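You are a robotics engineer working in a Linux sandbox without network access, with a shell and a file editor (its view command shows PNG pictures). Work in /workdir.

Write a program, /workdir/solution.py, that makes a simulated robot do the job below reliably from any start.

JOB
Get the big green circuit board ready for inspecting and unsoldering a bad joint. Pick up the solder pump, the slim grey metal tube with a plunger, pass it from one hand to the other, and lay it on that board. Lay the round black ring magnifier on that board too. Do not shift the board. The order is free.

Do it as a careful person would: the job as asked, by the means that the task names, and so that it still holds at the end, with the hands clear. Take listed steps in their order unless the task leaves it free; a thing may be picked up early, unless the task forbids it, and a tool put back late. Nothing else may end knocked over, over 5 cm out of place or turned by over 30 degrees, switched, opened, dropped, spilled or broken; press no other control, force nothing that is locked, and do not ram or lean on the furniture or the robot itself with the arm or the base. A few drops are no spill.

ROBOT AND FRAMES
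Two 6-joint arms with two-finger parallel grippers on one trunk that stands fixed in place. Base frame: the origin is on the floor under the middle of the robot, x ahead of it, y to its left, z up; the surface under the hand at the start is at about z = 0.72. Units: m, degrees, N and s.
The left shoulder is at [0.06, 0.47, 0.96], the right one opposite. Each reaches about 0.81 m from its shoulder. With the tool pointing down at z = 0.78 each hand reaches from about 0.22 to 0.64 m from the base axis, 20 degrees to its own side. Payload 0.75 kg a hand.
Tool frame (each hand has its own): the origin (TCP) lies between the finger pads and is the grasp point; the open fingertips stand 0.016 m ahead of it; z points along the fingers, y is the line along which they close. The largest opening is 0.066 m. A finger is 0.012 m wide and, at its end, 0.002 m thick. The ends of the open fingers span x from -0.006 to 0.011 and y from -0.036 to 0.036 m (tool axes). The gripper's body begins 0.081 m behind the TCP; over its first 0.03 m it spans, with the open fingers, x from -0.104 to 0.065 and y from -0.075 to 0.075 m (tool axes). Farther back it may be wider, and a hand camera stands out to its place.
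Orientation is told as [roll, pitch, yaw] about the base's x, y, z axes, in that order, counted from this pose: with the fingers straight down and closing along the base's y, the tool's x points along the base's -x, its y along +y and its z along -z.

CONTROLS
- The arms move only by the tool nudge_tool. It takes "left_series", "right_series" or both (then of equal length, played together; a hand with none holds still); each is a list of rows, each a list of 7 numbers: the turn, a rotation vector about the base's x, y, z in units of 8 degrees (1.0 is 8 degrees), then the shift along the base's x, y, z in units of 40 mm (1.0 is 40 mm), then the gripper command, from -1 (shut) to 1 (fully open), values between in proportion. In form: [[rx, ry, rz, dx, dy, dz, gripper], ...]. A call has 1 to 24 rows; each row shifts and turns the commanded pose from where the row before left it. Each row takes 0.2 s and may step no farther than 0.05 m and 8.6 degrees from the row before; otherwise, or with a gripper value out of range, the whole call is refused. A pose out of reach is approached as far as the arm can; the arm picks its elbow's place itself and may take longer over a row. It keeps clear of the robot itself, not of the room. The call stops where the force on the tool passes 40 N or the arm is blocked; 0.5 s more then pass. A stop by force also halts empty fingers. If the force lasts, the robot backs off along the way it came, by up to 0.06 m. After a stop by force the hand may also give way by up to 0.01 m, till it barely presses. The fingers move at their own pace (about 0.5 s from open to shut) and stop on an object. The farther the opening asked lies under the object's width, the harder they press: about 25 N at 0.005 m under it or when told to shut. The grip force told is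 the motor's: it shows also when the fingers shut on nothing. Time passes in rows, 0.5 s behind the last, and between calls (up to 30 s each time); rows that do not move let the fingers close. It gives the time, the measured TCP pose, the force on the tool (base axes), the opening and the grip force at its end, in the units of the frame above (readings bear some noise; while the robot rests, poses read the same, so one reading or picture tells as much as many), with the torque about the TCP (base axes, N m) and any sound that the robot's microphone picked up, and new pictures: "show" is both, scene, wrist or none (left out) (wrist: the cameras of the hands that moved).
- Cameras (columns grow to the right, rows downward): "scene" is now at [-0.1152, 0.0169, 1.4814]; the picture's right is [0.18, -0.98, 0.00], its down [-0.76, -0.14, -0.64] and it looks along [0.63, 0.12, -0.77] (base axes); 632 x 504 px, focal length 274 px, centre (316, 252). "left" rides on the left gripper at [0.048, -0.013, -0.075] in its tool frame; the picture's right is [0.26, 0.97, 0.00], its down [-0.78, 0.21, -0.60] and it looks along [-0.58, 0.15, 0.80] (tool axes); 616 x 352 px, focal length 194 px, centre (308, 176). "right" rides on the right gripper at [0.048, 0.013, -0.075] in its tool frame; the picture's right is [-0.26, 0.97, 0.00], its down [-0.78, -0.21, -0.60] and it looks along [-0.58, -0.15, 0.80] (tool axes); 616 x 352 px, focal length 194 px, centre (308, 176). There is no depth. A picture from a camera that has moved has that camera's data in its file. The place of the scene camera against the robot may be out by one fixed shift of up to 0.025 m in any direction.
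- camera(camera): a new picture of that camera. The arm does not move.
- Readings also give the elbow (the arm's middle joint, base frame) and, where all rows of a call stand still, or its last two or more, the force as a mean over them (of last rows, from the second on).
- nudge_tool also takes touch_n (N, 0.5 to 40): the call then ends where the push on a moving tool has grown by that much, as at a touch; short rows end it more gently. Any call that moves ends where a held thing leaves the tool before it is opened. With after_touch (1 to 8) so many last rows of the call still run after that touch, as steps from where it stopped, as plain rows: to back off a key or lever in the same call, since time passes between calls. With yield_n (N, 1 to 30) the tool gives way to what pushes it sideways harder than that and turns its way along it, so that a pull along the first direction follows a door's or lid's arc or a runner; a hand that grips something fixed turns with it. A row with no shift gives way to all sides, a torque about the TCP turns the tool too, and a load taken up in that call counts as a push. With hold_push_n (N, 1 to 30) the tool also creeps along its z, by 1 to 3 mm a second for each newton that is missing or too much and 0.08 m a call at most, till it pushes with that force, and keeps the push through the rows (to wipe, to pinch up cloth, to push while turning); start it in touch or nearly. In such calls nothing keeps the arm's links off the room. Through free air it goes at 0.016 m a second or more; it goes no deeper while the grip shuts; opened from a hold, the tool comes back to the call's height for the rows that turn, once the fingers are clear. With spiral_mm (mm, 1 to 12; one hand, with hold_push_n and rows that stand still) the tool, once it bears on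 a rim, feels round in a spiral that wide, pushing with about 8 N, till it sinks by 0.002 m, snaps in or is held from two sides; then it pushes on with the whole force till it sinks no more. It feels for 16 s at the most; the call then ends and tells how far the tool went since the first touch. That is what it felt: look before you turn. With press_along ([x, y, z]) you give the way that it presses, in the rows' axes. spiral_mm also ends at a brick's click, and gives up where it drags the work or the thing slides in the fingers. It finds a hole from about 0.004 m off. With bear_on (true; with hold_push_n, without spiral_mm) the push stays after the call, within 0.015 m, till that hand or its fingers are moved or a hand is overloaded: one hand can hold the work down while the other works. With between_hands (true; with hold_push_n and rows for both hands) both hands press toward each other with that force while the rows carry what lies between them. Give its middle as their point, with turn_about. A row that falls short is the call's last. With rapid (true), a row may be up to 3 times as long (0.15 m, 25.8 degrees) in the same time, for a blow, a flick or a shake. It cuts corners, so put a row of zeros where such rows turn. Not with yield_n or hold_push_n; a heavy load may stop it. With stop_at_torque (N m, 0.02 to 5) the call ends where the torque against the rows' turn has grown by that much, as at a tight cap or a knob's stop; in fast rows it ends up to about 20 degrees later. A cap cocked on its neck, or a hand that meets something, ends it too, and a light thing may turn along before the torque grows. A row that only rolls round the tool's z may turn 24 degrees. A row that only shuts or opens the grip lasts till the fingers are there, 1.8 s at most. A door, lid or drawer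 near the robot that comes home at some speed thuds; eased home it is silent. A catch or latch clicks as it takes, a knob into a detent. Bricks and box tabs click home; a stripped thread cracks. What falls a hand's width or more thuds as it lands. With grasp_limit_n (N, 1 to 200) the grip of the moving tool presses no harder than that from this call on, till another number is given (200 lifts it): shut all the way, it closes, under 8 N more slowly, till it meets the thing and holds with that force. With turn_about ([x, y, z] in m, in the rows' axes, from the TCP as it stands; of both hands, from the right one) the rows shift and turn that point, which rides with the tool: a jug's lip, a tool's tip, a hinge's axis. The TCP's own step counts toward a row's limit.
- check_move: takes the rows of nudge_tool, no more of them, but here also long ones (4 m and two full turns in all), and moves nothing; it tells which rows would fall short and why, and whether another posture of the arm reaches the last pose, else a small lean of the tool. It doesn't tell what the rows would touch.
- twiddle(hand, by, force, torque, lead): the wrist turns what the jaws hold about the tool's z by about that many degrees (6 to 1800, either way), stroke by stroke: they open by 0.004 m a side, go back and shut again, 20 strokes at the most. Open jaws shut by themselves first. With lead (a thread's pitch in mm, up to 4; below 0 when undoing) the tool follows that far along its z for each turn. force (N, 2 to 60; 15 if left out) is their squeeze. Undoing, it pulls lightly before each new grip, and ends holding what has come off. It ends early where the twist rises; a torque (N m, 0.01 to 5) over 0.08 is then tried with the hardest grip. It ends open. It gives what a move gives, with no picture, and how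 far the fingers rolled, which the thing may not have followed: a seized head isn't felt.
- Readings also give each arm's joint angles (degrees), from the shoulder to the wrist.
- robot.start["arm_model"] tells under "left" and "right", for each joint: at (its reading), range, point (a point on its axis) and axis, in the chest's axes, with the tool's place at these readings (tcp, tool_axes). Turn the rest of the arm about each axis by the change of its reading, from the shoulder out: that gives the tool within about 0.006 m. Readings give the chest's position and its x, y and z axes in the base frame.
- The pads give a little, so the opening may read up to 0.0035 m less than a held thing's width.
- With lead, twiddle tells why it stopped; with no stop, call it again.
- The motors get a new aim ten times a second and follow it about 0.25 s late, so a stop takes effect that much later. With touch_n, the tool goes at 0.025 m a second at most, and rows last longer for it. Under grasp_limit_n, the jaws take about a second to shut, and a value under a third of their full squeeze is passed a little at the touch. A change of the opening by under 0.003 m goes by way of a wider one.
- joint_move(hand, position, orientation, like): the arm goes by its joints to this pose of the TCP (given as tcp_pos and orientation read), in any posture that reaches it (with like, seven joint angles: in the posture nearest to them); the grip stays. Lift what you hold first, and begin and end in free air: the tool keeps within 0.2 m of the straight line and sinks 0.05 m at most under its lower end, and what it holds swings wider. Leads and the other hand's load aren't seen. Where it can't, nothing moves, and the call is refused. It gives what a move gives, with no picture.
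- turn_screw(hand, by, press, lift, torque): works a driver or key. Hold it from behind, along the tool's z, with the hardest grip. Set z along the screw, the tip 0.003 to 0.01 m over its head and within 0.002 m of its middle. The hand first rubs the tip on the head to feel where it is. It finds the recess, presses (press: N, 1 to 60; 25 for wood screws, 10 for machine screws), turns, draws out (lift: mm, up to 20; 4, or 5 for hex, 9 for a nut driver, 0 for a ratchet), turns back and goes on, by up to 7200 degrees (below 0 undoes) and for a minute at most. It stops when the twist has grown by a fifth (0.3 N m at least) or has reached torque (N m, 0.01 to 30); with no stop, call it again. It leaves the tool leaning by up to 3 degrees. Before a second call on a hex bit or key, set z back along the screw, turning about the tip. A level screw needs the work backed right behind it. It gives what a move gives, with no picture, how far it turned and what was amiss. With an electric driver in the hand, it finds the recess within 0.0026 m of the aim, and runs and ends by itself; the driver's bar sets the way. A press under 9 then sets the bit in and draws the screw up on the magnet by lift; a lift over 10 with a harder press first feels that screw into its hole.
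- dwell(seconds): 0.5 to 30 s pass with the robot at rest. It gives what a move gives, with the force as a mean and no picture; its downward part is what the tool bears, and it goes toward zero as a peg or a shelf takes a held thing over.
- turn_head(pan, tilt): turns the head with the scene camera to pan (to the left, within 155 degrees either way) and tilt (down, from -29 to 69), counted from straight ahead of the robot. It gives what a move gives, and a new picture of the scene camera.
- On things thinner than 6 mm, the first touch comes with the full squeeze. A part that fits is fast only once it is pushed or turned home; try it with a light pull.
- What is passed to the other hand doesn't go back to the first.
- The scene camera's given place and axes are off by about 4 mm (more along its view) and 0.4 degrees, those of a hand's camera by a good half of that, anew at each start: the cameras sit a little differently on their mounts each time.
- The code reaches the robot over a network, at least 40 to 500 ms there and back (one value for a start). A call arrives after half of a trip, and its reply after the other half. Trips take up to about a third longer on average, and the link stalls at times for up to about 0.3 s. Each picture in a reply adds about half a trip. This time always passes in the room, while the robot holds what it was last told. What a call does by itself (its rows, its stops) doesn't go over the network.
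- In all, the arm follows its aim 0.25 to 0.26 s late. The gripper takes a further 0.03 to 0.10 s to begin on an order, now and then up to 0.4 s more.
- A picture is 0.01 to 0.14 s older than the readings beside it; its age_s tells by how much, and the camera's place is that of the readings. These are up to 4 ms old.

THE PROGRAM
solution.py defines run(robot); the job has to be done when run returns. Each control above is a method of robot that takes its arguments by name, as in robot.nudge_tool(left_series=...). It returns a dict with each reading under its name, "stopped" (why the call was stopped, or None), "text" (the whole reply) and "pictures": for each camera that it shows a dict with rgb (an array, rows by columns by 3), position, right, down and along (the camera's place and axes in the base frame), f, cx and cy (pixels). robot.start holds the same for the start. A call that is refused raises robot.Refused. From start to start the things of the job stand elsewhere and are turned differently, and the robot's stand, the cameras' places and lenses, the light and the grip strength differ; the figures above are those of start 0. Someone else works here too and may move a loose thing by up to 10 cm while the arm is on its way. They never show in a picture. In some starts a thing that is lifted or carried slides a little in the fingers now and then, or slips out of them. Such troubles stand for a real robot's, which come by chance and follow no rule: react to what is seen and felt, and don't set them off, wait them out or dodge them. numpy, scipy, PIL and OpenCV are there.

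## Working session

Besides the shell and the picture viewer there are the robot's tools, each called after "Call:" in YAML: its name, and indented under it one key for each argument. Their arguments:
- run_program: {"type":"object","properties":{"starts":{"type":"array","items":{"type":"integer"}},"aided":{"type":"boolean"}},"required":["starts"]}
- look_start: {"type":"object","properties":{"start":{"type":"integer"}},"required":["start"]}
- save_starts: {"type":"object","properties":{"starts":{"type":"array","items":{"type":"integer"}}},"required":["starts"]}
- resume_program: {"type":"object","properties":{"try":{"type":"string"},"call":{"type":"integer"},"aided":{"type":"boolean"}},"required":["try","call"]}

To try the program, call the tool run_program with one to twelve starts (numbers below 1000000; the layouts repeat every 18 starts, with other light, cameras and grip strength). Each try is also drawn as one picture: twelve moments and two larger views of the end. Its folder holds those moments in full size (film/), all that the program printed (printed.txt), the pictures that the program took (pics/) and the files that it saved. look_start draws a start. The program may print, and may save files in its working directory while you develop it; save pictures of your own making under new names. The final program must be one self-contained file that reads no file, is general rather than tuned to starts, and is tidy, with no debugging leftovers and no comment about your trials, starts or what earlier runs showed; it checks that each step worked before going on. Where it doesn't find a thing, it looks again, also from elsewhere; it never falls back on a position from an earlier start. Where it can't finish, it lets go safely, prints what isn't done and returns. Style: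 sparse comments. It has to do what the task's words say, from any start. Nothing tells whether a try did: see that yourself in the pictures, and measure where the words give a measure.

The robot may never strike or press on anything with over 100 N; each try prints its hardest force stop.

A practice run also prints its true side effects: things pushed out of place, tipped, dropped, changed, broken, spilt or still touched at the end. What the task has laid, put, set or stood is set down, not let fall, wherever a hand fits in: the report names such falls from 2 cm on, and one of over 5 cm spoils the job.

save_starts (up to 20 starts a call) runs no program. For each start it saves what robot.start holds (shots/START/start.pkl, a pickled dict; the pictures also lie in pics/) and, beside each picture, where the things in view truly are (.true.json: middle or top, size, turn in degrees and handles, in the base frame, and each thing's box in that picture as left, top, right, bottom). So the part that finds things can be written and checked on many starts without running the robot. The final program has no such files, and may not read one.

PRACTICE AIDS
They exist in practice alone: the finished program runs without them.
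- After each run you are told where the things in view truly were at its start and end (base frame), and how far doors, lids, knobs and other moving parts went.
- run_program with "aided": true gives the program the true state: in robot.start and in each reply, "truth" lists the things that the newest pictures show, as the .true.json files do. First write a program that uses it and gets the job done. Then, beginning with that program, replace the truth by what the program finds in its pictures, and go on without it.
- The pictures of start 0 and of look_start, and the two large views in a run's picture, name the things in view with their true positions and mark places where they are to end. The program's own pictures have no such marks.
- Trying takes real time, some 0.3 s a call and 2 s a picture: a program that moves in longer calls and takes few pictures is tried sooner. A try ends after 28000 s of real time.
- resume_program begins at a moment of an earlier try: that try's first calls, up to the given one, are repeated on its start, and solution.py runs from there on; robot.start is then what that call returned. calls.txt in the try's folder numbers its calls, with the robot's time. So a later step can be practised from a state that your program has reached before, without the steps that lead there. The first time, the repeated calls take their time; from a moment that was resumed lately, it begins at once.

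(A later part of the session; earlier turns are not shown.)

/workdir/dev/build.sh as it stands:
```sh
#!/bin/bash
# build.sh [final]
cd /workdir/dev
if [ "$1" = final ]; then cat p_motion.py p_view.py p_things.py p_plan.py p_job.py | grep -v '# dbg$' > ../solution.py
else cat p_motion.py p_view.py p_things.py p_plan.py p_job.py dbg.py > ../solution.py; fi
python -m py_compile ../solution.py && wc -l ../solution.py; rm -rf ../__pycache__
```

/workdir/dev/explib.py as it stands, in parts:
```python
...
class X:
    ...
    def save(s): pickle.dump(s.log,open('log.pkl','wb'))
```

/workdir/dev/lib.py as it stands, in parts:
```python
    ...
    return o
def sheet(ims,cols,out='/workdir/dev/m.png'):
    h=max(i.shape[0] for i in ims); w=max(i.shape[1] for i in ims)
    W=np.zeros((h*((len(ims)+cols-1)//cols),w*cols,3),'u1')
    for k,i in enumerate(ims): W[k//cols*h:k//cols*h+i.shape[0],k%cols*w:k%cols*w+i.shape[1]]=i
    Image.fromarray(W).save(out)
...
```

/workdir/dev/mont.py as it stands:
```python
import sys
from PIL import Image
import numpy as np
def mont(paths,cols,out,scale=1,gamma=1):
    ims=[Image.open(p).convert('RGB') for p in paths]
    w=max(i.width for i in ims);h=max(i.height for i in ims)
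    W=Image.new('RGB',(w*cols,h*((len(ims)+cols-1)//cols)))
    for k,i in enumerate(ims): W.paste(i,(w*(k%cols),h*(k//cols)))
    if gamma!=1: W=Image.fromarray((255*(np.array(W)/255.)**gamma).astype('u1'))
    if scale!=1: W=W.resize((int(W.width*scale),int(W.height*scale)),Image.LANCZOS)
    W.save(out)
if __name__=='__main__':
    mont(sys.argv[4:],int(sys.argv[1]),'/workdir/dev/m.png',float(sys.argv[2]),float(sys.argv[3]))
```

Call:
run_program:
  starts: [100,101,102,103,104,105,106,107,108,109,110,111]

```text
start 100: the program ran to its end; ended at 192 s after 57 calls; force stops 0; side effects: none; picture: runs/033_start100/film.png
truly, at the start (base frame, m): solder pump middle [0.54, -0.214, 0.73], turned 173.0 degrees; green circuit board middle [0.503, -0.067, 0.785], turned -106.0 degrees; ring magnifier middle [0.355, 0.245, 0.728], turned -141.0 degrees; blue film capacitor middle [0.49, 0.031, 0.752], turned -49.0 degrees; black eight microfarad capacitor middle [0.479, 0.025, 0.733], turned -89.0 degrees; solder pump plunger middle [0.621, -0.224, 0.731], slid to -0.0 (shut 0.0, open 0.032); open parts tub middle [0.52, 0.0, 0.755], turned -90.0 degrees; black wire offcut middle [0.623, -0.214, 0.726]; brown four microfarad capacitor middle [0.57, 0.036, 0.755], turned -17.0 degrees; brown five microfarad capacitor middle [0.567, 0.027, 0.734], turned -9.0 degrees; hand coil of solder middle [0.679, -0.231, 0.728], turned -78.0 degrees; red screwdriver middle [0.813, -0.368, 0.736], turned -6.0 degrees; rusty flat file middle [0.715, -0.394, 0.726], turned 164.0 degrees; long-nose pliers handle middle [0.69, 0.021, 0.732], turned to -0.0 degrees (shut 0.0, open 32.0); long-nose pliers middle [0.704, 0.033, 0.732], turned 92.0 degrees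; red test lead middle [0.763, 0.132, 0.74]
truly, at the end (base frame, m): solder pump middle [0.448, -0.018, 0.813], turned 126.0 degrees; green circuit board middle [0.503, -0.067, 0.785], turned -106.0 degrees; ring magnifier middle [0.371, -0.041, 0.81], turned 73.0 degrees; solder pump plunger middle [0.496, -0.084, 0.81], slid to -0.0 (shut 0.0, open 0.032); black wire offcut middle [0.623, -0.214, 0.726]; forty-seven ohm resistor middle [0.65, 0.543, 0.725], turned -82.0 degrees
truly, parts that move: solder pump plunger slides from 0 (shut) to 32 (open) mm: -0 at the start, -0 to -0 on the way, -0 at the end; long-nose pliers handle turns from 0 (shut) to 32 (open) degrees: -0 at the start, -0 to -0 on the way, -0 at the end; solder pump button slides from 0 (shut) to 3 (open) mm: -0 at the start, -0 to -0 on the way, -0 at the end

start 101: the program ran to its end; ended at 177 s after 61 calls; force stops 0; side effects: none; picture: runs/033_start101/film.png
truly, at the start (base frame, m): solder pump middle [0.43, -0.333, 0.73], turned 98.0 degrees; green circuit board middle [0.503, -0.067, 0.785], turned -106.0 degrees; ring magnifier middle [0.483, 0.4, 0.728], turned -2.0 degrees; open parts tub middle [0.52, 0.0, 0.755], turned -90.0 degrees; blue film capacitor middle [0.49, 0.031, 0.752], turned -49.0 degrees; black eight microfarad capacitor middle [0.479, 0.025, 0.733], turned -89.0 degrees; black point-three microfarad capacitor middle [0.521, 0.031, 0.732], turned -87.0 degrees; black wire offcut middle [0.623, -0.214, 0.726]; solder pump plunger middle [0.441, -0.414, 0.73], slid to -0.0 (shut 0.0, open 0.032); brown four microfarad capacitor middle [0.57, 0.036, 0.755], turned -17.0 degrees; brown five microfarad capacitor middle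 [0.567, 0.027, 0.734], turned -9.0 degrees; hand coil of solder middle [0.679, -0.231, 0.728], turned -78.0 degrees; long-nose pliers handle middle [0.69, 0.021, 0.732], turned to -0.0 degrees (shut 0.0, open 32.0); long-nose pliers middle [0.704, 0.033, 0.732], turned 92.0 degrees; red screwdriver middle [0.813, -0.368, 0.736], turned -6.0 degrees
truly, at the end (base frame, m): solder pump middle [0.452, -0.016, 0.813], turned 131.0 degrees; green circuit board middle [0.503, -0.067, 0.785], turned -106.0 degrees; ring magnifier middle [0.376, -0.042, 0.81], turned -120.0 degrees; solder pump plunger middle [0.506, -0.078, 0.811], slid to -0.0 (shut 0.0, open 0.032); black wire offcut middle [0.623, -0.214, 0.726]; blue film capacitor middle [0.49, 0.031, 0.752], turned -49.0 degrees; black eight microfarad capacitor middle [0.479, 0.025, 0.733], turned -89.0 degrees
truly, parts that move: solder pump plunger slides from 0 (shut) to 32 (open) mm: -0 at the start, -0 to -0 on the way, -0 at the end; long-nose pliers handle turns from 0 (shut) to 32 (open) degrees: -0 at the start, -0 to -0 on the way, -0 at the end; solder pump button slides from 0 (shut) to 3 (open) mm: -0 at the start, -0 to -0 on the way, -0 at the end; wire strippers handle turns from 0 (shut) to 32 (open) degrees: -0 at the start, -0 to -0 on the way, -0 at the end
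Setback: the solder pump is no longer where it was

start 102: the program ran to its end; ended at 197 s after 58 calls; force stops 0; side effects: none; picture: runs/033_start102/film.png
truly, at the start (base frame, m): solder pump middle [0.416, -0.325, 0.73], turned 14.0 degrees; green circuit board middle [0.503, -0.067, 0.785], turned -106.0 degrees; ring magnifier middle [0.392, 0.286, 0.728], turned -27.0 degrees; solder pump button middle [0.379, -0.335, 0.742], slid to -0.0 (shut 0.0, open 0.003); blue film capacitor middle [0.49, 0.031, 0.752], turned -49.0 degrees; solder pump plunger middle [0.337, -0.345, 0.73], slid to -0.0 (shut 0.0, open 0.032); black eight microfarad capacitor middle [0.479, 0.025, 0.733], turned -89.0 degrees; open parts tub middle [0.52, 0.0, 0.755], turned -90.0 degrees; black point-three microfarad capacitor middle [0.521, 0.031, 0.732], turned -87.0 degrees; brown four microfarad capacitor middle [0.57, 0.036, 0.755], turned -17.0 degrees; brown five microfarad capacitor middle [0.567, 0.027, 0.734], turned -9.0 degrees; black wire offcut middle [0.623, -0.214, 0.726]; hand coil of solder middle [0.679, -0.231, 0.728], turned -78.0 degrees
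truly, at the end (base frame, m): solder pump middle [0.451, -0.019, 0.813], turned 139.0 degrees; green circuit board middle [0.503, -0.067, 0.785], turned -106.0 degrees; ring magnifier middle [0.377, -0.042, 0.81], turned -116.0 degrees; solder pump plunger middle [0.512, -0.073, 0.811], slid to -0.0 (shut 0.0, open 0.032); black wire offcut middle [0.623, -0.214, 0.726]
truly, parts that move: solder pump button slides from 0 (shut) to 3 (open) mm: -0 at the start, -0 to -0 on the way, -0 at the end; solder pump plunger slides from 0 (shut) to 32 (open) mm: -0 at the start, -0 to -0 on the way, -0 at the end; long-nose pliers handle turns from 0 (shut) to 32 (open) degrees: -0 at the start, -0 to -0 on the way, -0 at the end

start 103: the program ran to its end; ended at 161 s after 57 calls; force stops 0; side effects: none; picture: runs/033_start103/film.png
truly, at the start (base frame, m): solder pump middle [0.397, -0.382, 0.73], turned 125.0 degrees; green circuit board middle [0.503, -0.117, 0.785], turned -106.0 degrees; ring magnifier middle [0.503, 0.127, 0.728], turned 140.0 degrees; solder pump button middle [0.419, -0.413, 0.742], slid to -0.0 (shut 0.0, open 0.003); blue film capacitor middle [0.49, -0.019, 0.752], turned -49.0 degrees; black eight microfarad capacitor middle [0.479, -0.025, 0.733], turned -89.0 degrees; solder pump plunger middle [0.445, -0.448, 0.73], slid to -0.0 (shut 0.0, open 0.032); open parts tub middle [0.52, -0.05, 0.755], turned -90.0 degrees; black point-three microfarad capacitor middle [0.521, -0.019, 0.732], turned -87.0 degrees; brown four microfarad capacitor middle [0.57, -0.014, 0.755], turned -17.0 degrees; black wire offcut middle [0.623, -0.264, 0.726]; brown five microfarad capacitor middle [0.567, -0.023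, 0.734], turned -9.0 degrees; hand coil of solder middle [0.679, -0.281, 0.728], turned -78.0 degrees; red screwdriver middle [0.813, -0.418, 0.736], turned -6.0 degrees; rusty flat file middle [0.715, -0.444, 0.726], turned 164.0 degrees; long-nose pliers handle middle [0.69, -0.029, 0.732], turned to -0.0 degrees (shut 0.0, open 32.0)
truly, at the end (base frame, m): solder pump middle [0.42, -0.04, 0.814], turned 126.0 degrees; green circuit board middle [0.503, -0.117, 0.785], turned -106.0 degrees; ring magnifier middle [0.373, -0.094, 0.809], turned 153.0 degrees; solder pump plunger middle [0.467, -0.107, 0.811], slid to -0.0 (shut 0.0, open 0.032); black wire offcut middle [0.623, -0.264, 0.726]; forty-seven ohm resistor middle [0.65, 0.493, 0.725], turned -82.0 degrees
truly, parts that move: solder pump button slides from 0 (shut) to 3 (open) mm: -0 at the start, -0 to -0 on the way, -0 at the end; solder pump plunger slides from 0 (shut) to 32 (open) mm: -0 at the start, -0 to -0 on the way, -0 at the end; long-nose pliers handle turns from 0 (shut) to 32 (open) degrees: -0 at the start, -0 to -0 on the way, -0 at the end; wire strippers handle turns from 0 (shut) to 32 (open) degrees: -0 at the start, -0 to -0 on the way, -0 at the end

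start 104: the program ran to its end; ended at 184 s after 62 calls; force stops 0; side effects: none; picture: runs/033_start104/film.png
truly, at the start (base frame, m): solder pump middle [0.511, -0.26, 0.73], turned -10.0 degrees; green circuit board middle [0.553, -0.067, 0.785], turned -106.0 degrees; ring magnifier middle [0.526, 0.378, 0.728], turned 115.0 degrees; blue film capacitor middle [0.54, 0.031, 0.752], turned -49.0 degrees; black eight microfarad capacitor middle [0.529, 0.025, 0.733], turned -89.0 degrees; solder pump plunger middle [0.43, -0.246, 0.73], slid to -0.0 (shut 0.0, open 0.032); open parts tub middle [0.57, 0.0, 0.755], turned -90.0 degrees; brown four microfarad capacitor middle [0.62, 0.036, 0.755], turned -17.0 degrees; brown five microfarad capacitor middle [0.617, 0.027, 0.734], turned -9.0 degrees; long-nose pliers handle middle [0.74, 0.021, 0.732], turned to -0.0 degrees (shut 0.0, open 32.0); long-nose pliers middle [0.754, 0.033, 0.732], turned 92.0 degrees; black wire offcut middle [0.673, -0.214, 0.726]
truly, at the end (base frame, m): solder pump middle [0.476, 0.01, 0.813], turned 133.0 degrees; green circuit board middle [0.554, -0.066, 0.784], turned -108.0 degrees; ring magnifier middle [0.424, -0.035, 0.81], turned 61.0 degrees; solder pump plunger middle [0.532, -0.049, 0.811], slid to -0.0 (shut 0.0, open 0.032)
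truly, parts that move: solder pump plunger slides from 0 (shut) to 32 (open) mm: -0 at the start, -0 to -0 on the way, -0 at the end; long-nose pliers handle turns from 0 (shut) to 32 (open) degrees: -0 at the start, -0 to -0 on the way, -0 at the end; solder pump button slides from 0 (shut) to 3 (open) mm: -0 at the start, -0 to -0 on the way, -0 at the end
Setback: the ring magnifier is no longer where it was

start 105: the program ran to its end; ended at 180 s after 57 calls; force stops 0; side effects: none; picture: runs/033_start105/film.png
truly, at the start (base frame, m): solder pump middle [0.462, -0.215, 0.73], turned 10.0 degrees; green circuit board middle [0.503, -0.017, 0.785], turned -106.0 degrees; ring magnifier middle [0.521, 0.269, 0.728], turned -61.0 degrees; solder pump button middle [0.424, -0.221, 0.742], slid to -0.0 (shut 0.0, open 0.003); solder pump plunger middle [0.381, -0.229, 0.73], slid to -0.0 (shut 0.0, open 0.032); blue film capacitor middle [0.49, 0.081, 0.752], turned -49.0 degrees; open parts tub middle [0.52, 0.05, 0.755], turned -90.0 degrees; black eight microfarad capacitor middle [0.479, 0.075, 0.733], turned -89.0 degrees; black point-three microfarad capacitor middle [0.521, 0.081, 0.732], turned -87.0 degrees; black wire offcut middle [0.623, -0.164, 0.726]; brown four microfarad capacitor middle [0.57, 0.086, 0.755], turned -17.0 degrees; brown five microfarad capacitor middle [0.567, 0.077, 0.734], turned -9.0 degrees; hand coil of solder middle [0.679, -0.181, 0.728], turned -78.0 degrees; long-nose pliers handle middle [0.69, 0.071, 0.732], turned to -0.0 degrees (shut 0.0, open 32.0); long-nose pliers middle [0.704, 0.083, 0.732], turned 92.0 degrees; red screwdriver middle [0.813, -0.318, 0.736], turned -6.0 degrees
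truly, at the end (base frame, m): solder pump middle [0.449, 0.034, 0.813], turned 135.0 degrees; green circuit board middle [0.503, -0.017, 0.785], turned -106.0 degrees; ring magnifier middle [0.376, 0.01, 0.81], turned -106.0 degrees; blue film capacitor middle [0.49, 0.081, 0.752], turned -49.0 degrees; solder pump plunger middle [0.507, -0.024, 0.811], slid to -0.0 (shut 0.0, open 0.032); black point-three microfarad capacitor middle [0.521, 0.081, 0.732], turned -87.0 degrees; brown four microfarad capacitor middle [0.57, 0.086, 0.755], turned -17.0 degrees; open parts tub middle [0.52, 0.05, 0.755], turned -90.0 degrees; black wire offcut middle [0.623, -0.164, 0.726]
truly, parts that move: solder pump button slides from 0 (shut) to 3 (open) mm: -0 at the start, -0 to -0 on the way, -0 at the end; solder pump plunger slides from 0 (shut) to 32 (open) mm: -0 at the start, -0 to -0 on the way, -0 at the end; long-nose pliers handle turns from 0 (shut) to 32 (open) degrees: -0 at the start, -0 to -0 on the way, -0 at the end

start 106: the program ran to its end; ended at 172 s after 57 calls; force stops 0; side effects: none; picture: runs/033_start106/film.png
truly, at the start (base frame, m): solder pump middle [0.457, -0.402, 0.73], turned 153.0 degrees; green circuit board middle [0.503, -0.067, 0.785], turned -106.0 degrees; ring magnifier middle [0.531, 0.153, 0.728], turned 25.0 degrees; solder pump plunger middle [0.53, -0.439, 0.73], slid to -0.0 (shut 0.0, open 0.032); black wire offcut middle [0.623, -0.214, 0.726]; blue film capacitor middle [0.49, 0.031, 0.752], turned -49.0 degrees; hand coil of solder middle [0.679, -0.231, 0.728], turned -78.0 degrees; red screwdriver middle [0.813, -0.368, 0.736], turned -6.0 degrees; rusty flat file middle [0.715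, -0.394, 0.726], turned 164.0 degrees; open parts tub middle [0.52, 0.0, 0.755], turned -90.0 degrees; black point-three microfarad capacitor middle [0.521, 0.031, 0.732], turned -87.0 degrees; brown four microfarad capacitor middle [0.57, 0.036, 0.755], turned -17.0 degrees; terminal strip middle [0.777, -0.381, 0.73], turned -85.0 degrees; brown five microfarad capacitor middle [0.567, 0.027, 0.734], turned -9.0 degrees; wire strippers middle [0.796, -0.459, 0.732], turned -62.0 degrees; grey wire offcut middle [0.766, -0.501, 0.725]
truly, at the end (base frame, m): solder pump middle [0.456, -0.015, 0.813], turned 127.0 degrees; green circuit board middle [0.503, -0.067, 0.785], turned -106.0 degrees; ring magnifier middle [0.371, -0.04, 0.81], turned 48.0 degrees; solder pump plunger middle [0.505, -0.08, 0.81], slid to -0.0 (shut 0.0, open 0.032); black wire offcut middle [0.623, -0.214, 0.726]; forty-seven ohm resistor middle [0.65, 0.543, 0.725], turned -82.0 degrees
truly, parts that move: solder pump plunger slides from 0 (shut) to 32 (open) mm: -0 at the start, -0 to -0 on the way, -0 at the end; solder pump button slides from 0 (shut) to 3 (open) mm: -0 at the start, -0 to -0 on the way, -0 at the end; wire strippers handle turns from 0 (shut) to 32 (open) degrees: -0 at the start, -0 to -0 on the way, -0 at the end; long-nose pliers handle turns from 0 (shut) to 32 (open) degrees: -0 at the start, -0 to -0 on the way, -0 at the end

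start 107: the program ran to its end; ended at 190 s after 58 calls; force stops 0; side effects: none; picture: runs/033_start107/film.png
truly, at the start (base frame, m): solder pump middle [0.46, -0.376, 0.73], turned -31.0 degrees; green circuit board middle [0.503, -0.067, 0.785], turned -106.0 degrees; ring magnifier middle [0.429, 0.334, 0.728], turned -44.0 degrees; solder pump plunger middle [0.39, -0.335, 0.73], slid to -0.0 (shut 0.0, open 0.032); blue film capacitor middle [0.49, 0.031, 0.752], turned -49.0 degrees; black eight microfarad capacitor middle [0.479, 0.025, 0.733], turned -89.0 degrees; black wire offcut middle [0.623, -0.214, 0.726]; open parts tub middle [0.52, 0.0, 0.755], turned -90.0 degrees; black point-three microfarad capacitor middle [0.521, 0.031, 0.732], turned -87.0 degrees; brown four microfarad capacitor middle [0.57, 0.036, 0.755], turned -17.0 degrees; hand coil of solder middle [0.679, -0.231, 0.728], turned -78.0 degrees; brown five microfarad capacitor middle [0.567, 0.027, 0.734], turned -9.0 degrees; red screwdriver middle [0.813, -0.368, 0.736], turned -6.0 degrees; rusty flat file middle [0.715, -0.394, 0.726], turned 164.0 degrees; long-nose pliers handle middle [0.69, 0.021, 0.732], turned to -0.0 degrees (shut 0.0, open 32.0)
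truly, at the end (base frame, m): solder pump middle [0.456, -0.012, 0.812], turned 129.0 degrees; green circuit board middle [0.503, -0.067, 0.785], turned -106.0 degrees; ring magnifier middle [0.373, -0.039, 0.81], turned 48.0 degrees; solder pump plunger middle [0.508, -0.075, 0.81], slid to -0.0 (shut 0.0, open 0.032); black wire offcut middle [0.623, -0.214, 0.726]; blue film capacitor middle [0.49, 0.031, 0.752], turned -49.0 degrees
truly, parts that move: solder pump plunger slides from 0 (shut) to 32 (open) mm: -0 at the start, -0 to -0 on the way, -0 at the end; long-nose pliers handle turns from 0 (shut) to 32 (open) degrees: -0 at the start, -0 to -0 on the way, -0 at the end; solder pump button slides from 0 (shut) to 3 (open) mm: -0 at the start, -0 to -0 on the way, -0 at the end; wire strippers handle turns from 0 (shut) to 32 (open) degrees: -0 at the start, -0 to -0 on the way, -0 at the end

start 108: the program ran to its end; ended at 166 s after 59 calls; force stops 0; side effects: none; picture: runs/033_start108/film.png
truly, at the start (base frame, m): solder pump middle [0.512, -0.298, 0.73], turned 157.0 degrees; green circuit board middle [0.553, -0.017, 0.785], turned -106.0 degrees; ring magnifier middle [0.55, 0.215, 0.728], turned -40.0 degrees; blue film capacitor middle [0.54, 0.081, 0.752], turned -49.0 degrees; open parts tub middle [0.57, 0.05, 0.755], turned -90.0 degrees; black point-three microfarad capacitor middle [0.571, 0.081, 0.732], turned -87.0 degrees; solder pump plunger middle [0.588, -0.33, 0.73], slid to -0.0 (shut 0.0, open 0.032); brown four microfarad capacitor middle [0.62, 0.086, 0.755], turned -17.0 degrees; brown five microfarad capacitor middle [0.617, 0.077, 0.734], turned -9.0 degrees; black wire offcut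 middle [0.673, -0.164, 0.726]; hand coil of solder middle [0.729, -0.181, 0.728], turned -78.0 degrees
truly, at the end (base frame, m): solder pump middle [0.503, 0.037, 0.812], turned 133.0 degrees; green circuit board middle [0.553, -0.017, 0.785], turned -106.0 degrees; ring magnifier middle [0.424, 0.013, 0.81], turned -17.0 degrees; blue film capacitor middle [0.54, 0.081, 0.752], turned -49.0 degrees; black eight microfarad capacitor middle [0.529, 0.075, 0.733], turned -89.0 degrees; solder pump plunger middle [0.559, -0.023, 0.81], slid to -0.0 (shut 0.0, open 0.032); black point-three microfarad capacitor middle [0.571, 0.081, 0.732], turned -87.0 degrees
truly, parts that move: solder pump plunger slides from 0 (shut) to 32 (open) mm: -0 at the start, -0 to -0 on the way, -0 at the end; solder pump button slides from 0 (shut) to 3 (open) mm: -0 at the start, -0 to -0 on the way, -0 at the end; wire strippers handle turns from 0 (shut) to 32 (open) degrees: -0 at the start, -0 to -0 on the way, -0 at the end; long-nose pliers handle turns from 0 (shut) to 32 (open) degrees: -0 at the start, -0 to -0 on the way, -0 at the end
Setback: the solder pump is no longer where it was

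start 109: the program ran to its end; ended at 166 s after 56 calls; force stops 0; side effects: none; picture: runs/033_start109/film.png
truly, at the start (base frame, m): solder pump middle [0.406, -0.175, 0.73], turned 145.0 degrees; green circuit board middle [0.453, -0.067, 0.785], turned -106.0 degrees; ring magnifier middle [0.431, 0.282, 0.728], turned -118.0 degrees; blue film capacitor middle [0.44, 0.031, 0.752], turned -49.0 degrees; black eight microfarad capacitor middle [0.429, 0.025, 0.733], turned -89.0 degrees; brown four microfarad capacitor middle [0.52, 0.036, 0.755], turned -17.0 degrees; black point-three microfarad capacitor middle [0.471, 0.031, 0.732], turned -87.0 degrees; open parts tub middle [0.47, 0.0, 0.755], turned -90.0 degrees; brown five microfarad capacitor middle [0.517, 0.027, 0.734], turned -9.0 degrees; black one-point-five microfarad capacitor middle [0.451, -0.039, 0.73], turned 1.0 degrees; solder pump plunger middle [0.473, -0.221, 0.73], slid to -0.0 (shut 0.0, open 0.032); black wire offcut middle [0.573, -0.214, 0.726]; long-nose pliers handle middle [0.64, 0.021, 0.732], turned to -0.0 degrees (shut 0.0, open 32.0); long-nose pliers middle [0.654, 0.033, 0.732], turned 92.0 degrees; hand coil of solder middle [0.629, -0.231, 0.728], turned -78.0 degrees; red test lead middle [0.713, 0.132, 0.74]
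truly, at the end (base frame, m): solder pump middle [0.404, -0.015, 0.813], turned 125.0 degrees; green circuit board middle [0.453, -0.067, 0.785], turned -106.0 degrees; ring magnifier middle [0.32, -0.04, 0.81], turned 75.0 degrees; solder pump plunger middle [0.451, -0.082, 0.81], slid to -0.0 (shut 0.0, open 0.032); black wire offcut middle [0.573, -0.214, 0.726]; rusty flat file middle [0.665, -0.394, 0.726], turned 164.0 degrees; red screwdriver middle [0.763, -0.368, 0.736], turned -6.0 degrees; hand coil of solder middle [0.629, -0.231, 0.728], turned -78.0 degrees; blue film capacitor middle [0.44, 0.031, 0.752], turned -49.0 degrees; forty-seven ohm resistor middle [0.6, 0.543, 0.725], turned -82.0 degrees; black eight microfarad capacitor middle [0.429, 0.025, 0.733], turned -89.0 degrees; brown four microfarad capacitor middle [0.52, 0.036, 0.755], turned -17.0 degrees; black point-three microfarad capacitor middle [0.471, 0.031, 0.732], turned -87.0 degrees
truly, parts that move: solder pump plunger slides from 0 (shut) to 32 (open) mm: -0 at the start, -0 to -0 on the way, -0 at the end; long-nose pliers handle turns from 0 (shut) to 32 (open) degrees: -0 at the start, -0 to -0 on the way, -0 at the end; solder pump button slides from 0 (shut) to 3 (open) mm: -0 at the start, -0 to -0 on the way, -0 at the end

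start 110: the program ran to its end; ended at 172 s after 56 calls; force stops 0; side effects: none; picture: runs/033_start110/film.png
truly, at the start (base frame, m): solder pump middle [0.551, -0.239, 0.73], turned -76.0 degrees; green circuit board middle [0.503, -0.017, 0.785], turned -106.0 degrees; ring magnifier middle [0.409, 0.306, 0.728], turned -143.0 degrees; blue film capacitor middle [0.49, 0.081, 0.752], turned -49.0 degrees; black eight microfarad capacitor middle [0.479, 0.075, 0.733], turned -89.0 degrees; solder pump plunger middle [0.531, -0.159, 0.73], slid to -0.0 (shut 0.0, open 0.032); open parts tub middle [0.52, 0.05, 0.755], turned -90.0 degrees; brown four microfarad capacitor middle [0.57, 0.086, 0.755], turned -17.0 degrees; brown five microfarad capacitor middle [0.567, 0.077, 0.734], turned -9.0 degrees; black wire offcut middle [0.623, -0.164, 0.726]; hand coil of solder middle [0.679, -0.181, 0.728], turned -78.0 degrees; long-nose pliers handle middle [0.69, 0.071, 0.732], turned to -0.0 degrees (shut 0.0, open 32.0); long-nose pliers middle [0.704, 0.083, 0.732], turned 92.0 degrees; red test lead middle [0.763, 0.182, 0.74]; black test lead middle [0.766, 0.198, 0.737]; black test probe middle [0.777, 0.259, 0.731], turned -10.0 degrees
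truly, at the end (base frame, m): solder pump middle [0.451, 0.033, 0.813], turned 133.0 degrees; green circuit board middle [0.503, -0.017, 0.785], turned -106.0 degrees; ring magnifier middle [0.372, 0.009, 0.81], turned 75.0 degrees; blue film capacitor middle [0.49, 0.081, 0.752], turned -49.0 degrees; black point-three microfarad capacitor middle [0.521, 0.081, 0.732], turned -87.0 degrees; solder pump plunger middle [0.506, -0.027, 0.811], slid to -0.0 (shut 0.0, open 0.032); brown four microfarad capacitor middle [0.57, 0.086, 0.755], turned -17.0 degrees; open parts tub middle [0.52, 0.05, 0.755], turned -90.0 degrees
truly, parts that move: solder pump plunger slides from 0 (shut) to 32 (open) mm: -0 at the start, -0 to -0 on the way, -0 at the end; long-nose pliers handle turns from 0 (shut) to 32 (open) degrees: -0 at the start, -0 to -0 on the way, -0 at the end; solder pump button slides from 0 (shut) to 3 (open) mm: -0 at the start, -0 to -0 on the way, -0 at the end

start 111: the program ran to its end; ended at 153 s after 54 calls; force stops 0; side effects: none; picture: runs/033_start111/film.png
truly, at the start (base frame, m): solder pump middle [0.457, -0.361, 0.73], turned 112.0 degrees; green circuit board middle [0.503, -0.067, 0.785], turned -106.0 degrees; ring magnifier middle [0.385, 0.158, 0.728], turned -149.0 degrees; solder pump button middle [0.472, -0.396, 0.742], slid to -0.0 (shut 0.0, open 0.003); solder pump plunger middle [0.488, -0.436, 0.73], slid to -0.0 (shut 0.0, open 0.032); black wire offcut middle [0.623, -0.214, 0.726]; hand coil of solder middle [0.679, -0.231, 0.728], turned -78.0 degrees; blue film capacitor middle [0.49, 0.031, 0.752], turned -49.0 degrees; black eight microfarad capacitor middle [0.479, 0.025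, 0.733], turned -89.0 degrees; red screwdriver middle [0.813, -0.368, 0.736], turned -6.0 degrees; open parts tub middle [0.52, 0.0, 0.755], turned -90.0 degrees; rusty flat file middle [0.715, -0.394, 0.726], turned 164.0 degrees; black point-three microfarad capacitor middle [0.521, 0.031, 0.732], turned -87.0 degrees; brown four microfarad capacitor middle [0.57, 0.036, 0.755], turned -17.0 degrees; brown five microfarad capacitor middle [0.567, 0.027, 0.734], turned -9.0 degrees; terminal strip middle [0.777, -0.381, 0.73], turned -85.0 degrees
truly, at the end (base frame, m): solder pump middle [0.458, -0.013, 0.813], turned 128.0 degrees; green circuit board middle [0.503, -0.067, 0.785], turned -106.0 degrees; ring magnifier middle [0.378, -0.04, 0.81], turned -113.0 degrees; solder pump plunger middle [0.508, -0.077, 0.81], slid to -0.0 (shut 0.0, open 0.032); black wire offcut middle [0.623, -0.214, 0.726]
truly, parts that move: solder pump button slides from 0 (shut) to 3 (open) mm: -0 at the start, -0 to -0 on the way, -0 at the end; solder pump plunger slides from 0 (shut) to 32 (open) mm: -0 at the start, -0 to -0 on the way, -0 at the end; wire strippers handle turns from 0 (shut) to 32 (open) degrees: -0 at the start, -0 to -0 on the way, -0 at the end; long-nose pliers handle turns from 0 (shut) to 32 (open) degrees: -0 at the start, -0 to -0 on the way, -0 at the end
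```

```bash
cd /workdir; cat runs/033_start104/calls.txt | cut -c1-150; ls runs/033_start104/pics | grep png | tr '\n' ' '
```

```text
1 4.4 s nudge_tool
2 5.9 s turn_head
3 15.1 s turn_head
4 21.5 s nudge_tool
5 31.1 s nudge_tool
6 33.7 s nudge_tool
7 37.4 s nudge_tool
8 39.3 s nudge_tool
9 40.8 s nudge_tool
10 41.9 s nudge_tool
11 43.2 s nudge_tool
12 45.2 s nudge_tool
13 45.4 s camera
14 48.4 s nudge_tool
15 53.9 s nudge_tool
16 58.8 s nudge_tool
17 61.4 s nudge_tool
18 68.1 s nudge_tool
19 70.2 s nudge_tool
20 73.7 s nudge_tool
21 76.3 s nudge_tool
22 78.6 s nudge_tool
23 79.9 s nudge_tool
24 81.2 s nudge_tool
25 83.6 s nudge_tool
26 88.1 s nudge_tool
27 88.3 s camera
28 90.7 s nudge_tool
29 95.0 s nudge_tool
30 98.0 s nudge_tool
31 100.9 s nudge_tool
32 103.2 s nudge_tool
33 105.5 s nudge_tool
34 108.0 s nudge_tool
35 110.5 s nudge_tool
36 112.0 s nudge_tool
37 118.5 s nudge_tool
38 119.6 s turn_head
39 124.4 s nudge_tool
40 127.6 s nudge_tool
41 129.9 s nudge_tool
42 132.7 s nudge_tool
43 135.2 s nudge_tool
44 137.9 s nudge_tool
45 140.7 s nudge_tool
46 143.2 s nudge_tool
47 144.9 s nudge_tool
48 146.3 s nudge_tool
49 147.3 s nudge_tool
50 149.1 s nudge_tool
51 151.2 s nudge_tool
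52 151.4 s camera
53 154.4 s nudge_tool
54 159.9 s nudge_tool
55 162.6 s nudge_tool
56 165.1 s nudge_tool
57 167.7 s nudge_tool
58 170.1 s nudge_tool
59 172.4 s nudge_tool
60 174.9 s nudge_tool
61 177.0 s nudge_tool
62 183.9 s nudge_tool
000_left.png 000_right.png 000_scene.png 001_left.png 001_right.png 002_scene.png 003_scene.png 004_right.png 008_right.png 009_right.png 011_right.png 017_right.png 022_right.png 023_right.png 027_left.png 028_left.png 030_left.png 038_left.png 040_left.png 042_left.png 043_left.png 045_left.png 046_left.png 050_left.png 053_scene.png 054_left.png 055_left.png 057_left.png 059_left.png 061_left.png 062_left.png 063_left.png 065_left.png 071_left.png 075_left.png 076_left.png 077_left.png 078_left.png 082_left.png 
```

View /workdir/runs/033_start104/film.png

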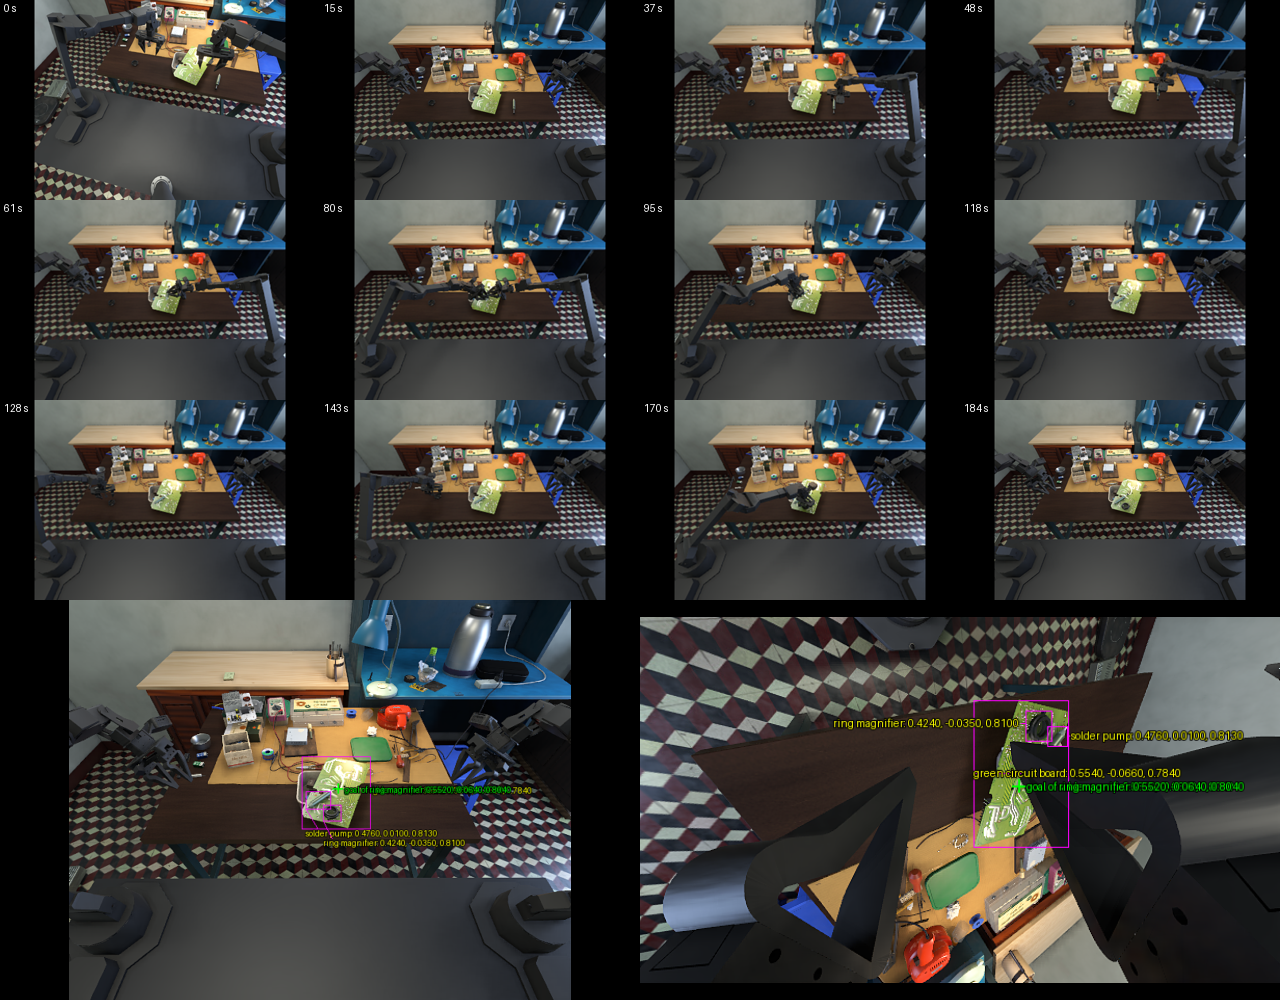

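```bash
cd /workdir; ls runs/033_start104/film; cat > dev/bm.py <<'E'
import sys,glob,cv2,numpy as np
from PIL import Image
r='/workdir/runs/'+sys.argv[1]
fs=sorted(glob.glob(r+'/film/*.png'))
ims=[np.array(Image.open(f).convert('RGB')) for f in fs]
print(ims[1].shape)
x0,y0,x1,y1=map(int,sys.argv[2:6])
ref=ims[1][y0:y1,x0:x1].astype(int)
tiles=[]
for f,im in zip(fs[1:],ims[1:]):
    c=im[y0:y1,x0:x1]
    d=np.clip(128+2*(c.astype(int)-ref),0,255).astype('u1')
    t=cv2.resize(np.vstack([c,d]),None,fx=2,fy=2,interpolation=cv2.INTER_CUBIC); cv2.putText(t,f.split('/')[-1][:-4],(2,12),0,0.45,(255,255,0)); tiles.append(t)
tiles.append(tiles[0]*0)
Image.fromarray(np.vstack([np.hstack(tiles[:6]),np.hstack(tiles[6:12])])).save('/workdir/dev/m.png')
E
python dev/bm.py 033_start104 280 185 390 300
```

```text
00_0s.png
01_15s.png
02_37s.png
03_48s.png
04_61s.png
05_80s.png
06_95s.png
07_118s.png
08_128s.png
09_143s.png
10_170s.png
11_184s.png
(400, 640, 3)
```

View /workdir/dev/m.png

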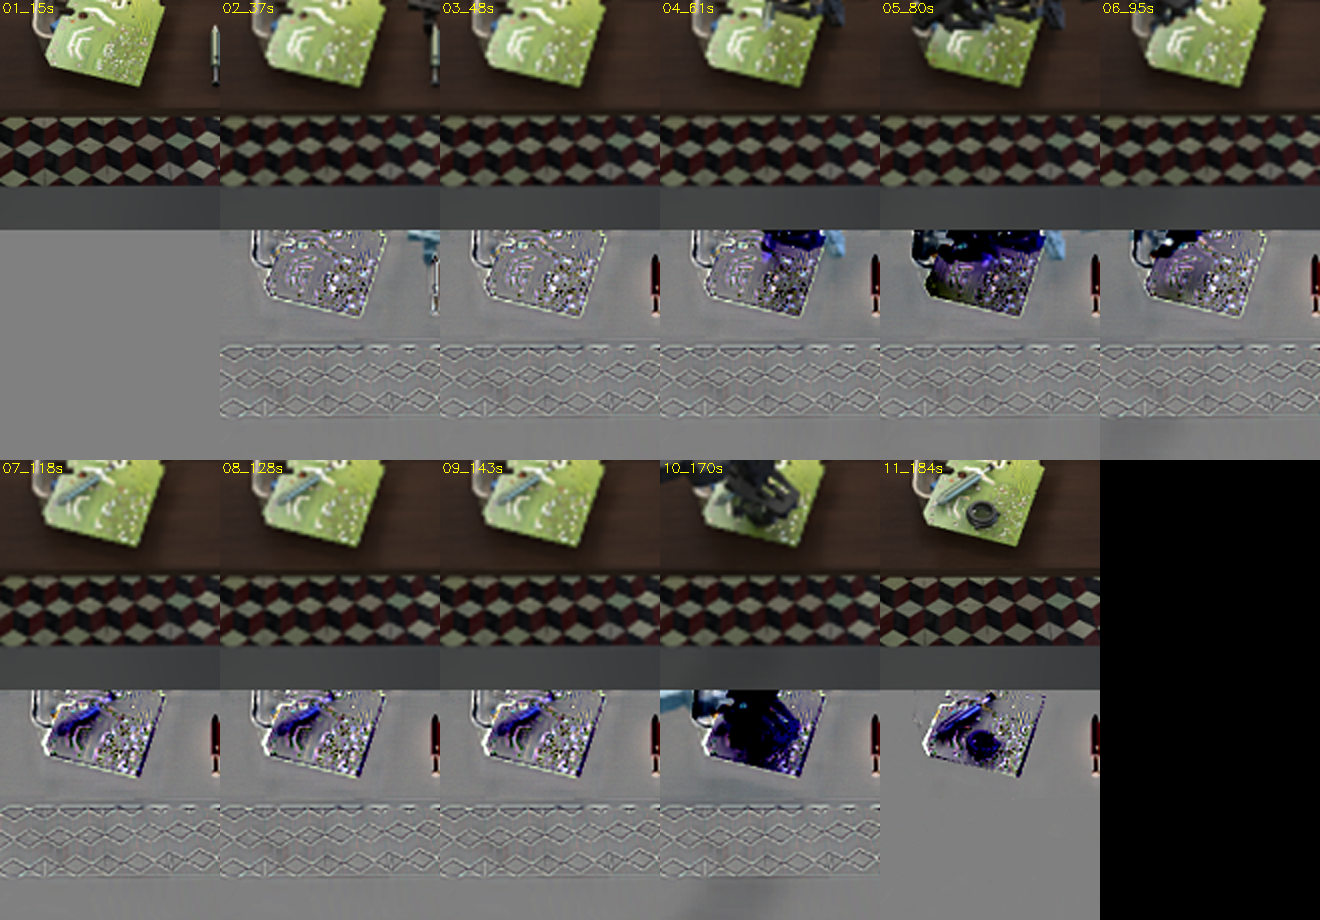

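```bash
cd /workdir; p=runs/033_start104/pics; python dev/mont.py 2 1 1 $p/040_left.png $p/042_left.png $p/043_left.png $p/045_left.png $p/046_left.png $p/050_left.png; for k in 040 042 043 045 046 050; do python -c "
import json;d=json.load(open('$p/${k}_left.json'));print('$k',{k:d[k] for k in d if k in('position','along','age_s')})"; done
```

```text
040 {'position': [0.41, 0.0572, 0.9354], 'along': [0.5975, -0.4186, -0.6841], 'age_s': 0.048}
042 {'position': [0.4057, 0.0501, 0.9058], 'along': [0.6481, -0.4119, -0.6406], 'age_s': 0.026}
043 {'position': [0.4039, 0.0513, 0.8946], 'along': [0.6513, -0.4142, -0.6357], 'age_s': 0.038}
045 {'position': [0.4036, 0.0513, 0.8886], 'along': [0.6512, -0.4143, -0.6359], 'age_s': 0.033}
046 {'position': [0.4033, 0.0515, 0.886], 'along': [0.6496, -0.4123, -0.6388], 'age_s': 0.038}
050 {'position': [0.3999, 0.0623, 1.0162], 'along': [0.612, -0.4031, -0.6804], 'age_s': 0.022}
```

View /workdir/dev/m.png

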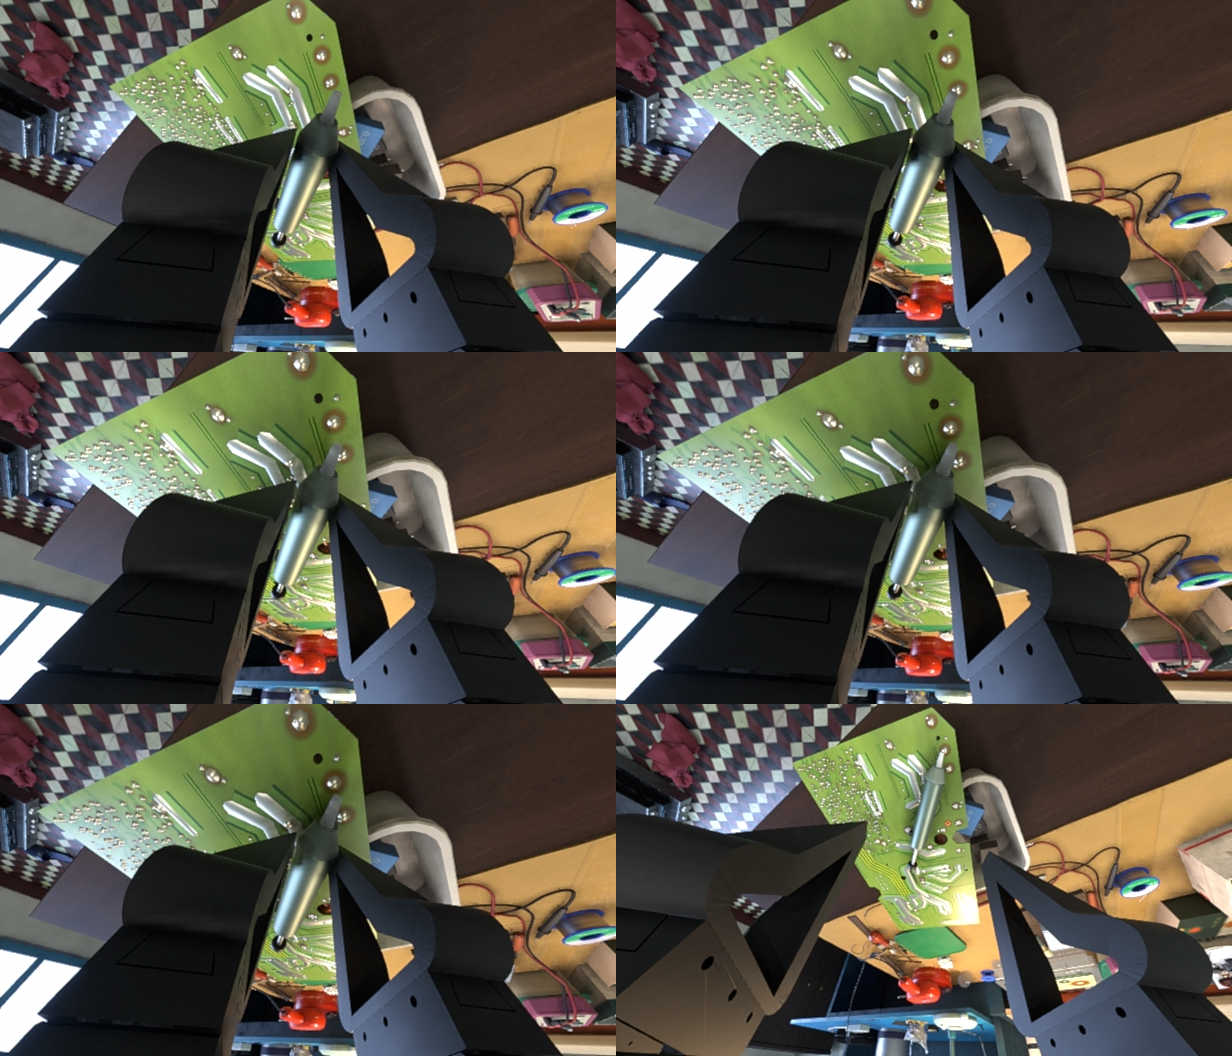

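```bash
cd /workdir/dev; ./build.sh
```

```text
1298 ../solution.py
```

Call:
run_program:
  starts: [104,122,140]

```text
start 104: the program ran to its end; ended at 174 s after 57 calls; force stops 0; side effects: none; picture: runs/034_start104/film.png
truly, at the start (base frame, m): solder pump middle [0.511, -0.26, 0.73], turned -10.0 degrees; green circuit board middle [0.553, -0.067, 0.785], turned -106.0 degrees; ring magnifier middle [0.526, 0.378, 0.728], turned 115.0 degrees; blue film capacitor middle [0.54, 0.031, 0.752], turned -49.0 degrees; black eight microfarad capacitor middle [0.529, 0.025, 0.733], turned -89.0 degrees; solder pump plunger middle [0.43, -0.246, 0.73], slid to -0.0 (shut 0.0, open 0.032); open parts tub middle [0.57, 0.0, 0.755], turned -90.0 degrees; brown four microfarad capacitor middle [0.62, 0.036, 0.755], turned -17.0 degrees; brown five microfarad capacitor middle [0.617, 0.027, 0.734], turned -9.0 degrees; long-nose pliers handle middle [0.74, 0.021, 0.732], turned to -0.0 degrees (shut 0.0, open 32.0); long-nose pliers middle [0.754, 0.033, 0.732], turned 92.0 degrees; black wire offcut middle [0.673, -0.214, 0.726]
truly, at the end (base frame, m): solder pump middle [0.476, 0.011, 0.813], turned 132.0 degrees; green circuit board middle [0.554, -0.067, 0.785], turned -107.0 degrees; ring magnifier middle [0.423, -0.037, 0.81], turned 56.0 degrees; solder pump plunger middle [0.531, -0.05, 0.811], slid to -0.0 (shut 0.0, open 0.032)
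truly, parts that move: solder pump plunger slides from 0 (shut) to 32 (open) mm: -0 at the start, -0 to -0 on the way, -0 at the end; long-nose pliers handle turns from 0 (shut) to 32 (open) degrees: -0 at the start, -0 to -0 on the way, -0 at the end; solder pump button slides from 0 (shut) to 3 (open) mm: -0 at the start, -0 to -0 on the way, -0 at the end

start 122: the program ran to its end; ended at 172 s after 59 calls; force stops 0; side effects: none; picture: runs/034_start122/film.png
truly, at the start (base frame, m): solder pump middle [0.511, -0.26, 0.73], turned -10.0 degrees; green circuit board middle [0.553, -0.067, 0.785], turned -106.0 degrees; ring magnifier middle [0.526, 0.378, 0.728], turned 115.0 degrees; blue film capacitor middle [0.54, 0.031, 0.752], turned -49.0 degrees; solder pump plunger middle [0.43, -0.246, 0.73], slid to -0.0 (shut 0.0, open 0.032); solder pump button middle [0.473, -0.253, 0.742], slid to -0.0 (shut 0.0, open 0.003); open parts tub middle [0.57, 0.0, 0.755], turned -90.0 degrees; brown four microfarad capacitor middle [0.62, 0.036, 0.755], turned -17.0 degrees; brown five microfarad capacitor middle [0.617, 0.027, 0.734], turned -9.0 degrees
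truly, at the end (base frame, m): solder pump middle [0.505, -0.014, 0.812], turned 136.0 degrees; green circuit board middle [0.553, -0.067, 0.785], turned -106.0 degrees; ring magnifier middle [0.42, -0.037, 0.81], turned 55.0 degrees; solder pump plunger middle [0.564, -0.071, 0.81], slid to -0.0 (shut 0.0, open 0.032)
truly, parts that move: solder pump plunger slides from 0 (shut) to 32 (open) mm: -0 at the start, -0 to -0 on the way, -0 at the end; solder pump button slides from 0 (shut) to 3 (open) mm: -0 at the start, -0 to -0 on the way, -0 at the end; long-nose pliers handle turns from 0 (shut) to 32 (open) degrees: -0 at the start, -0 to -0 on the way, -0 at the end

start 140: the program ran to its end; ended at 191 s after 59 calls; force stops 0; side effects: none; picture: runs/034_start140/film.png
truly, at the start (base frame, m): solder pump middle [0.511, -0.26, 0.73], turned -10.0 degrees; green circuit board middle [0.553, -0.067, 0.785], turned -106.0 degrees; ring magnifier middle [0.526, 0.378, 0.728], turned 115.0 degrees; solder pump plunger middle [0.43, -0.246, 0.73], slid to -0.0 (shut 0.0, open 0.032); blue film capacitor middle [0.54, 0.031, 0.752], turned -49.0 degrees; open parts tub middle [0.57, 0.0, 0.755], turned -90.0 degrees; black point-three microfarad capacitor middle [0.571, 0.031, 0.732], turned -87.0 degrees; brown four microfarad capacitor middle [0.62, 0.036, 0.755], turned -17.0 degrees; brown five microfarad capacitor middle [0.617, 0.027, 0.734], turned -9.0 degrees; black wire offcut middle [0.673, -0.214, 0.726]
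truly, at the end (base frame, m): solder pump middle [0.508, -0.015, 0.813], turned 134.0 degrees; green circuit board middle [0.553, -0.067, 0.785], turned -106.0 degrees; ring magnifier middle [0.422, -0.041, 0.81], turned 44.0 degrees; solder pump plunger middle [0.565, -0.073, 0.81], slid to -0.0 (shut 0.0, open 0.032)
truly, parts that move: solder pump plunger slides from 0 (shut) to 32 (open) mm: -0 at the start, -0 to -0 on the way, -0 at the end; solder pump button slides from 0 (shut) to 3 (open) mm: -0 at the start, -0 to -0 on the way, -0 at the end; long-nose pliers handle turns from 0 (shut) to 32 (open) degrees: -0 at the start, -0 to -0 on the way, -0 at the end
```

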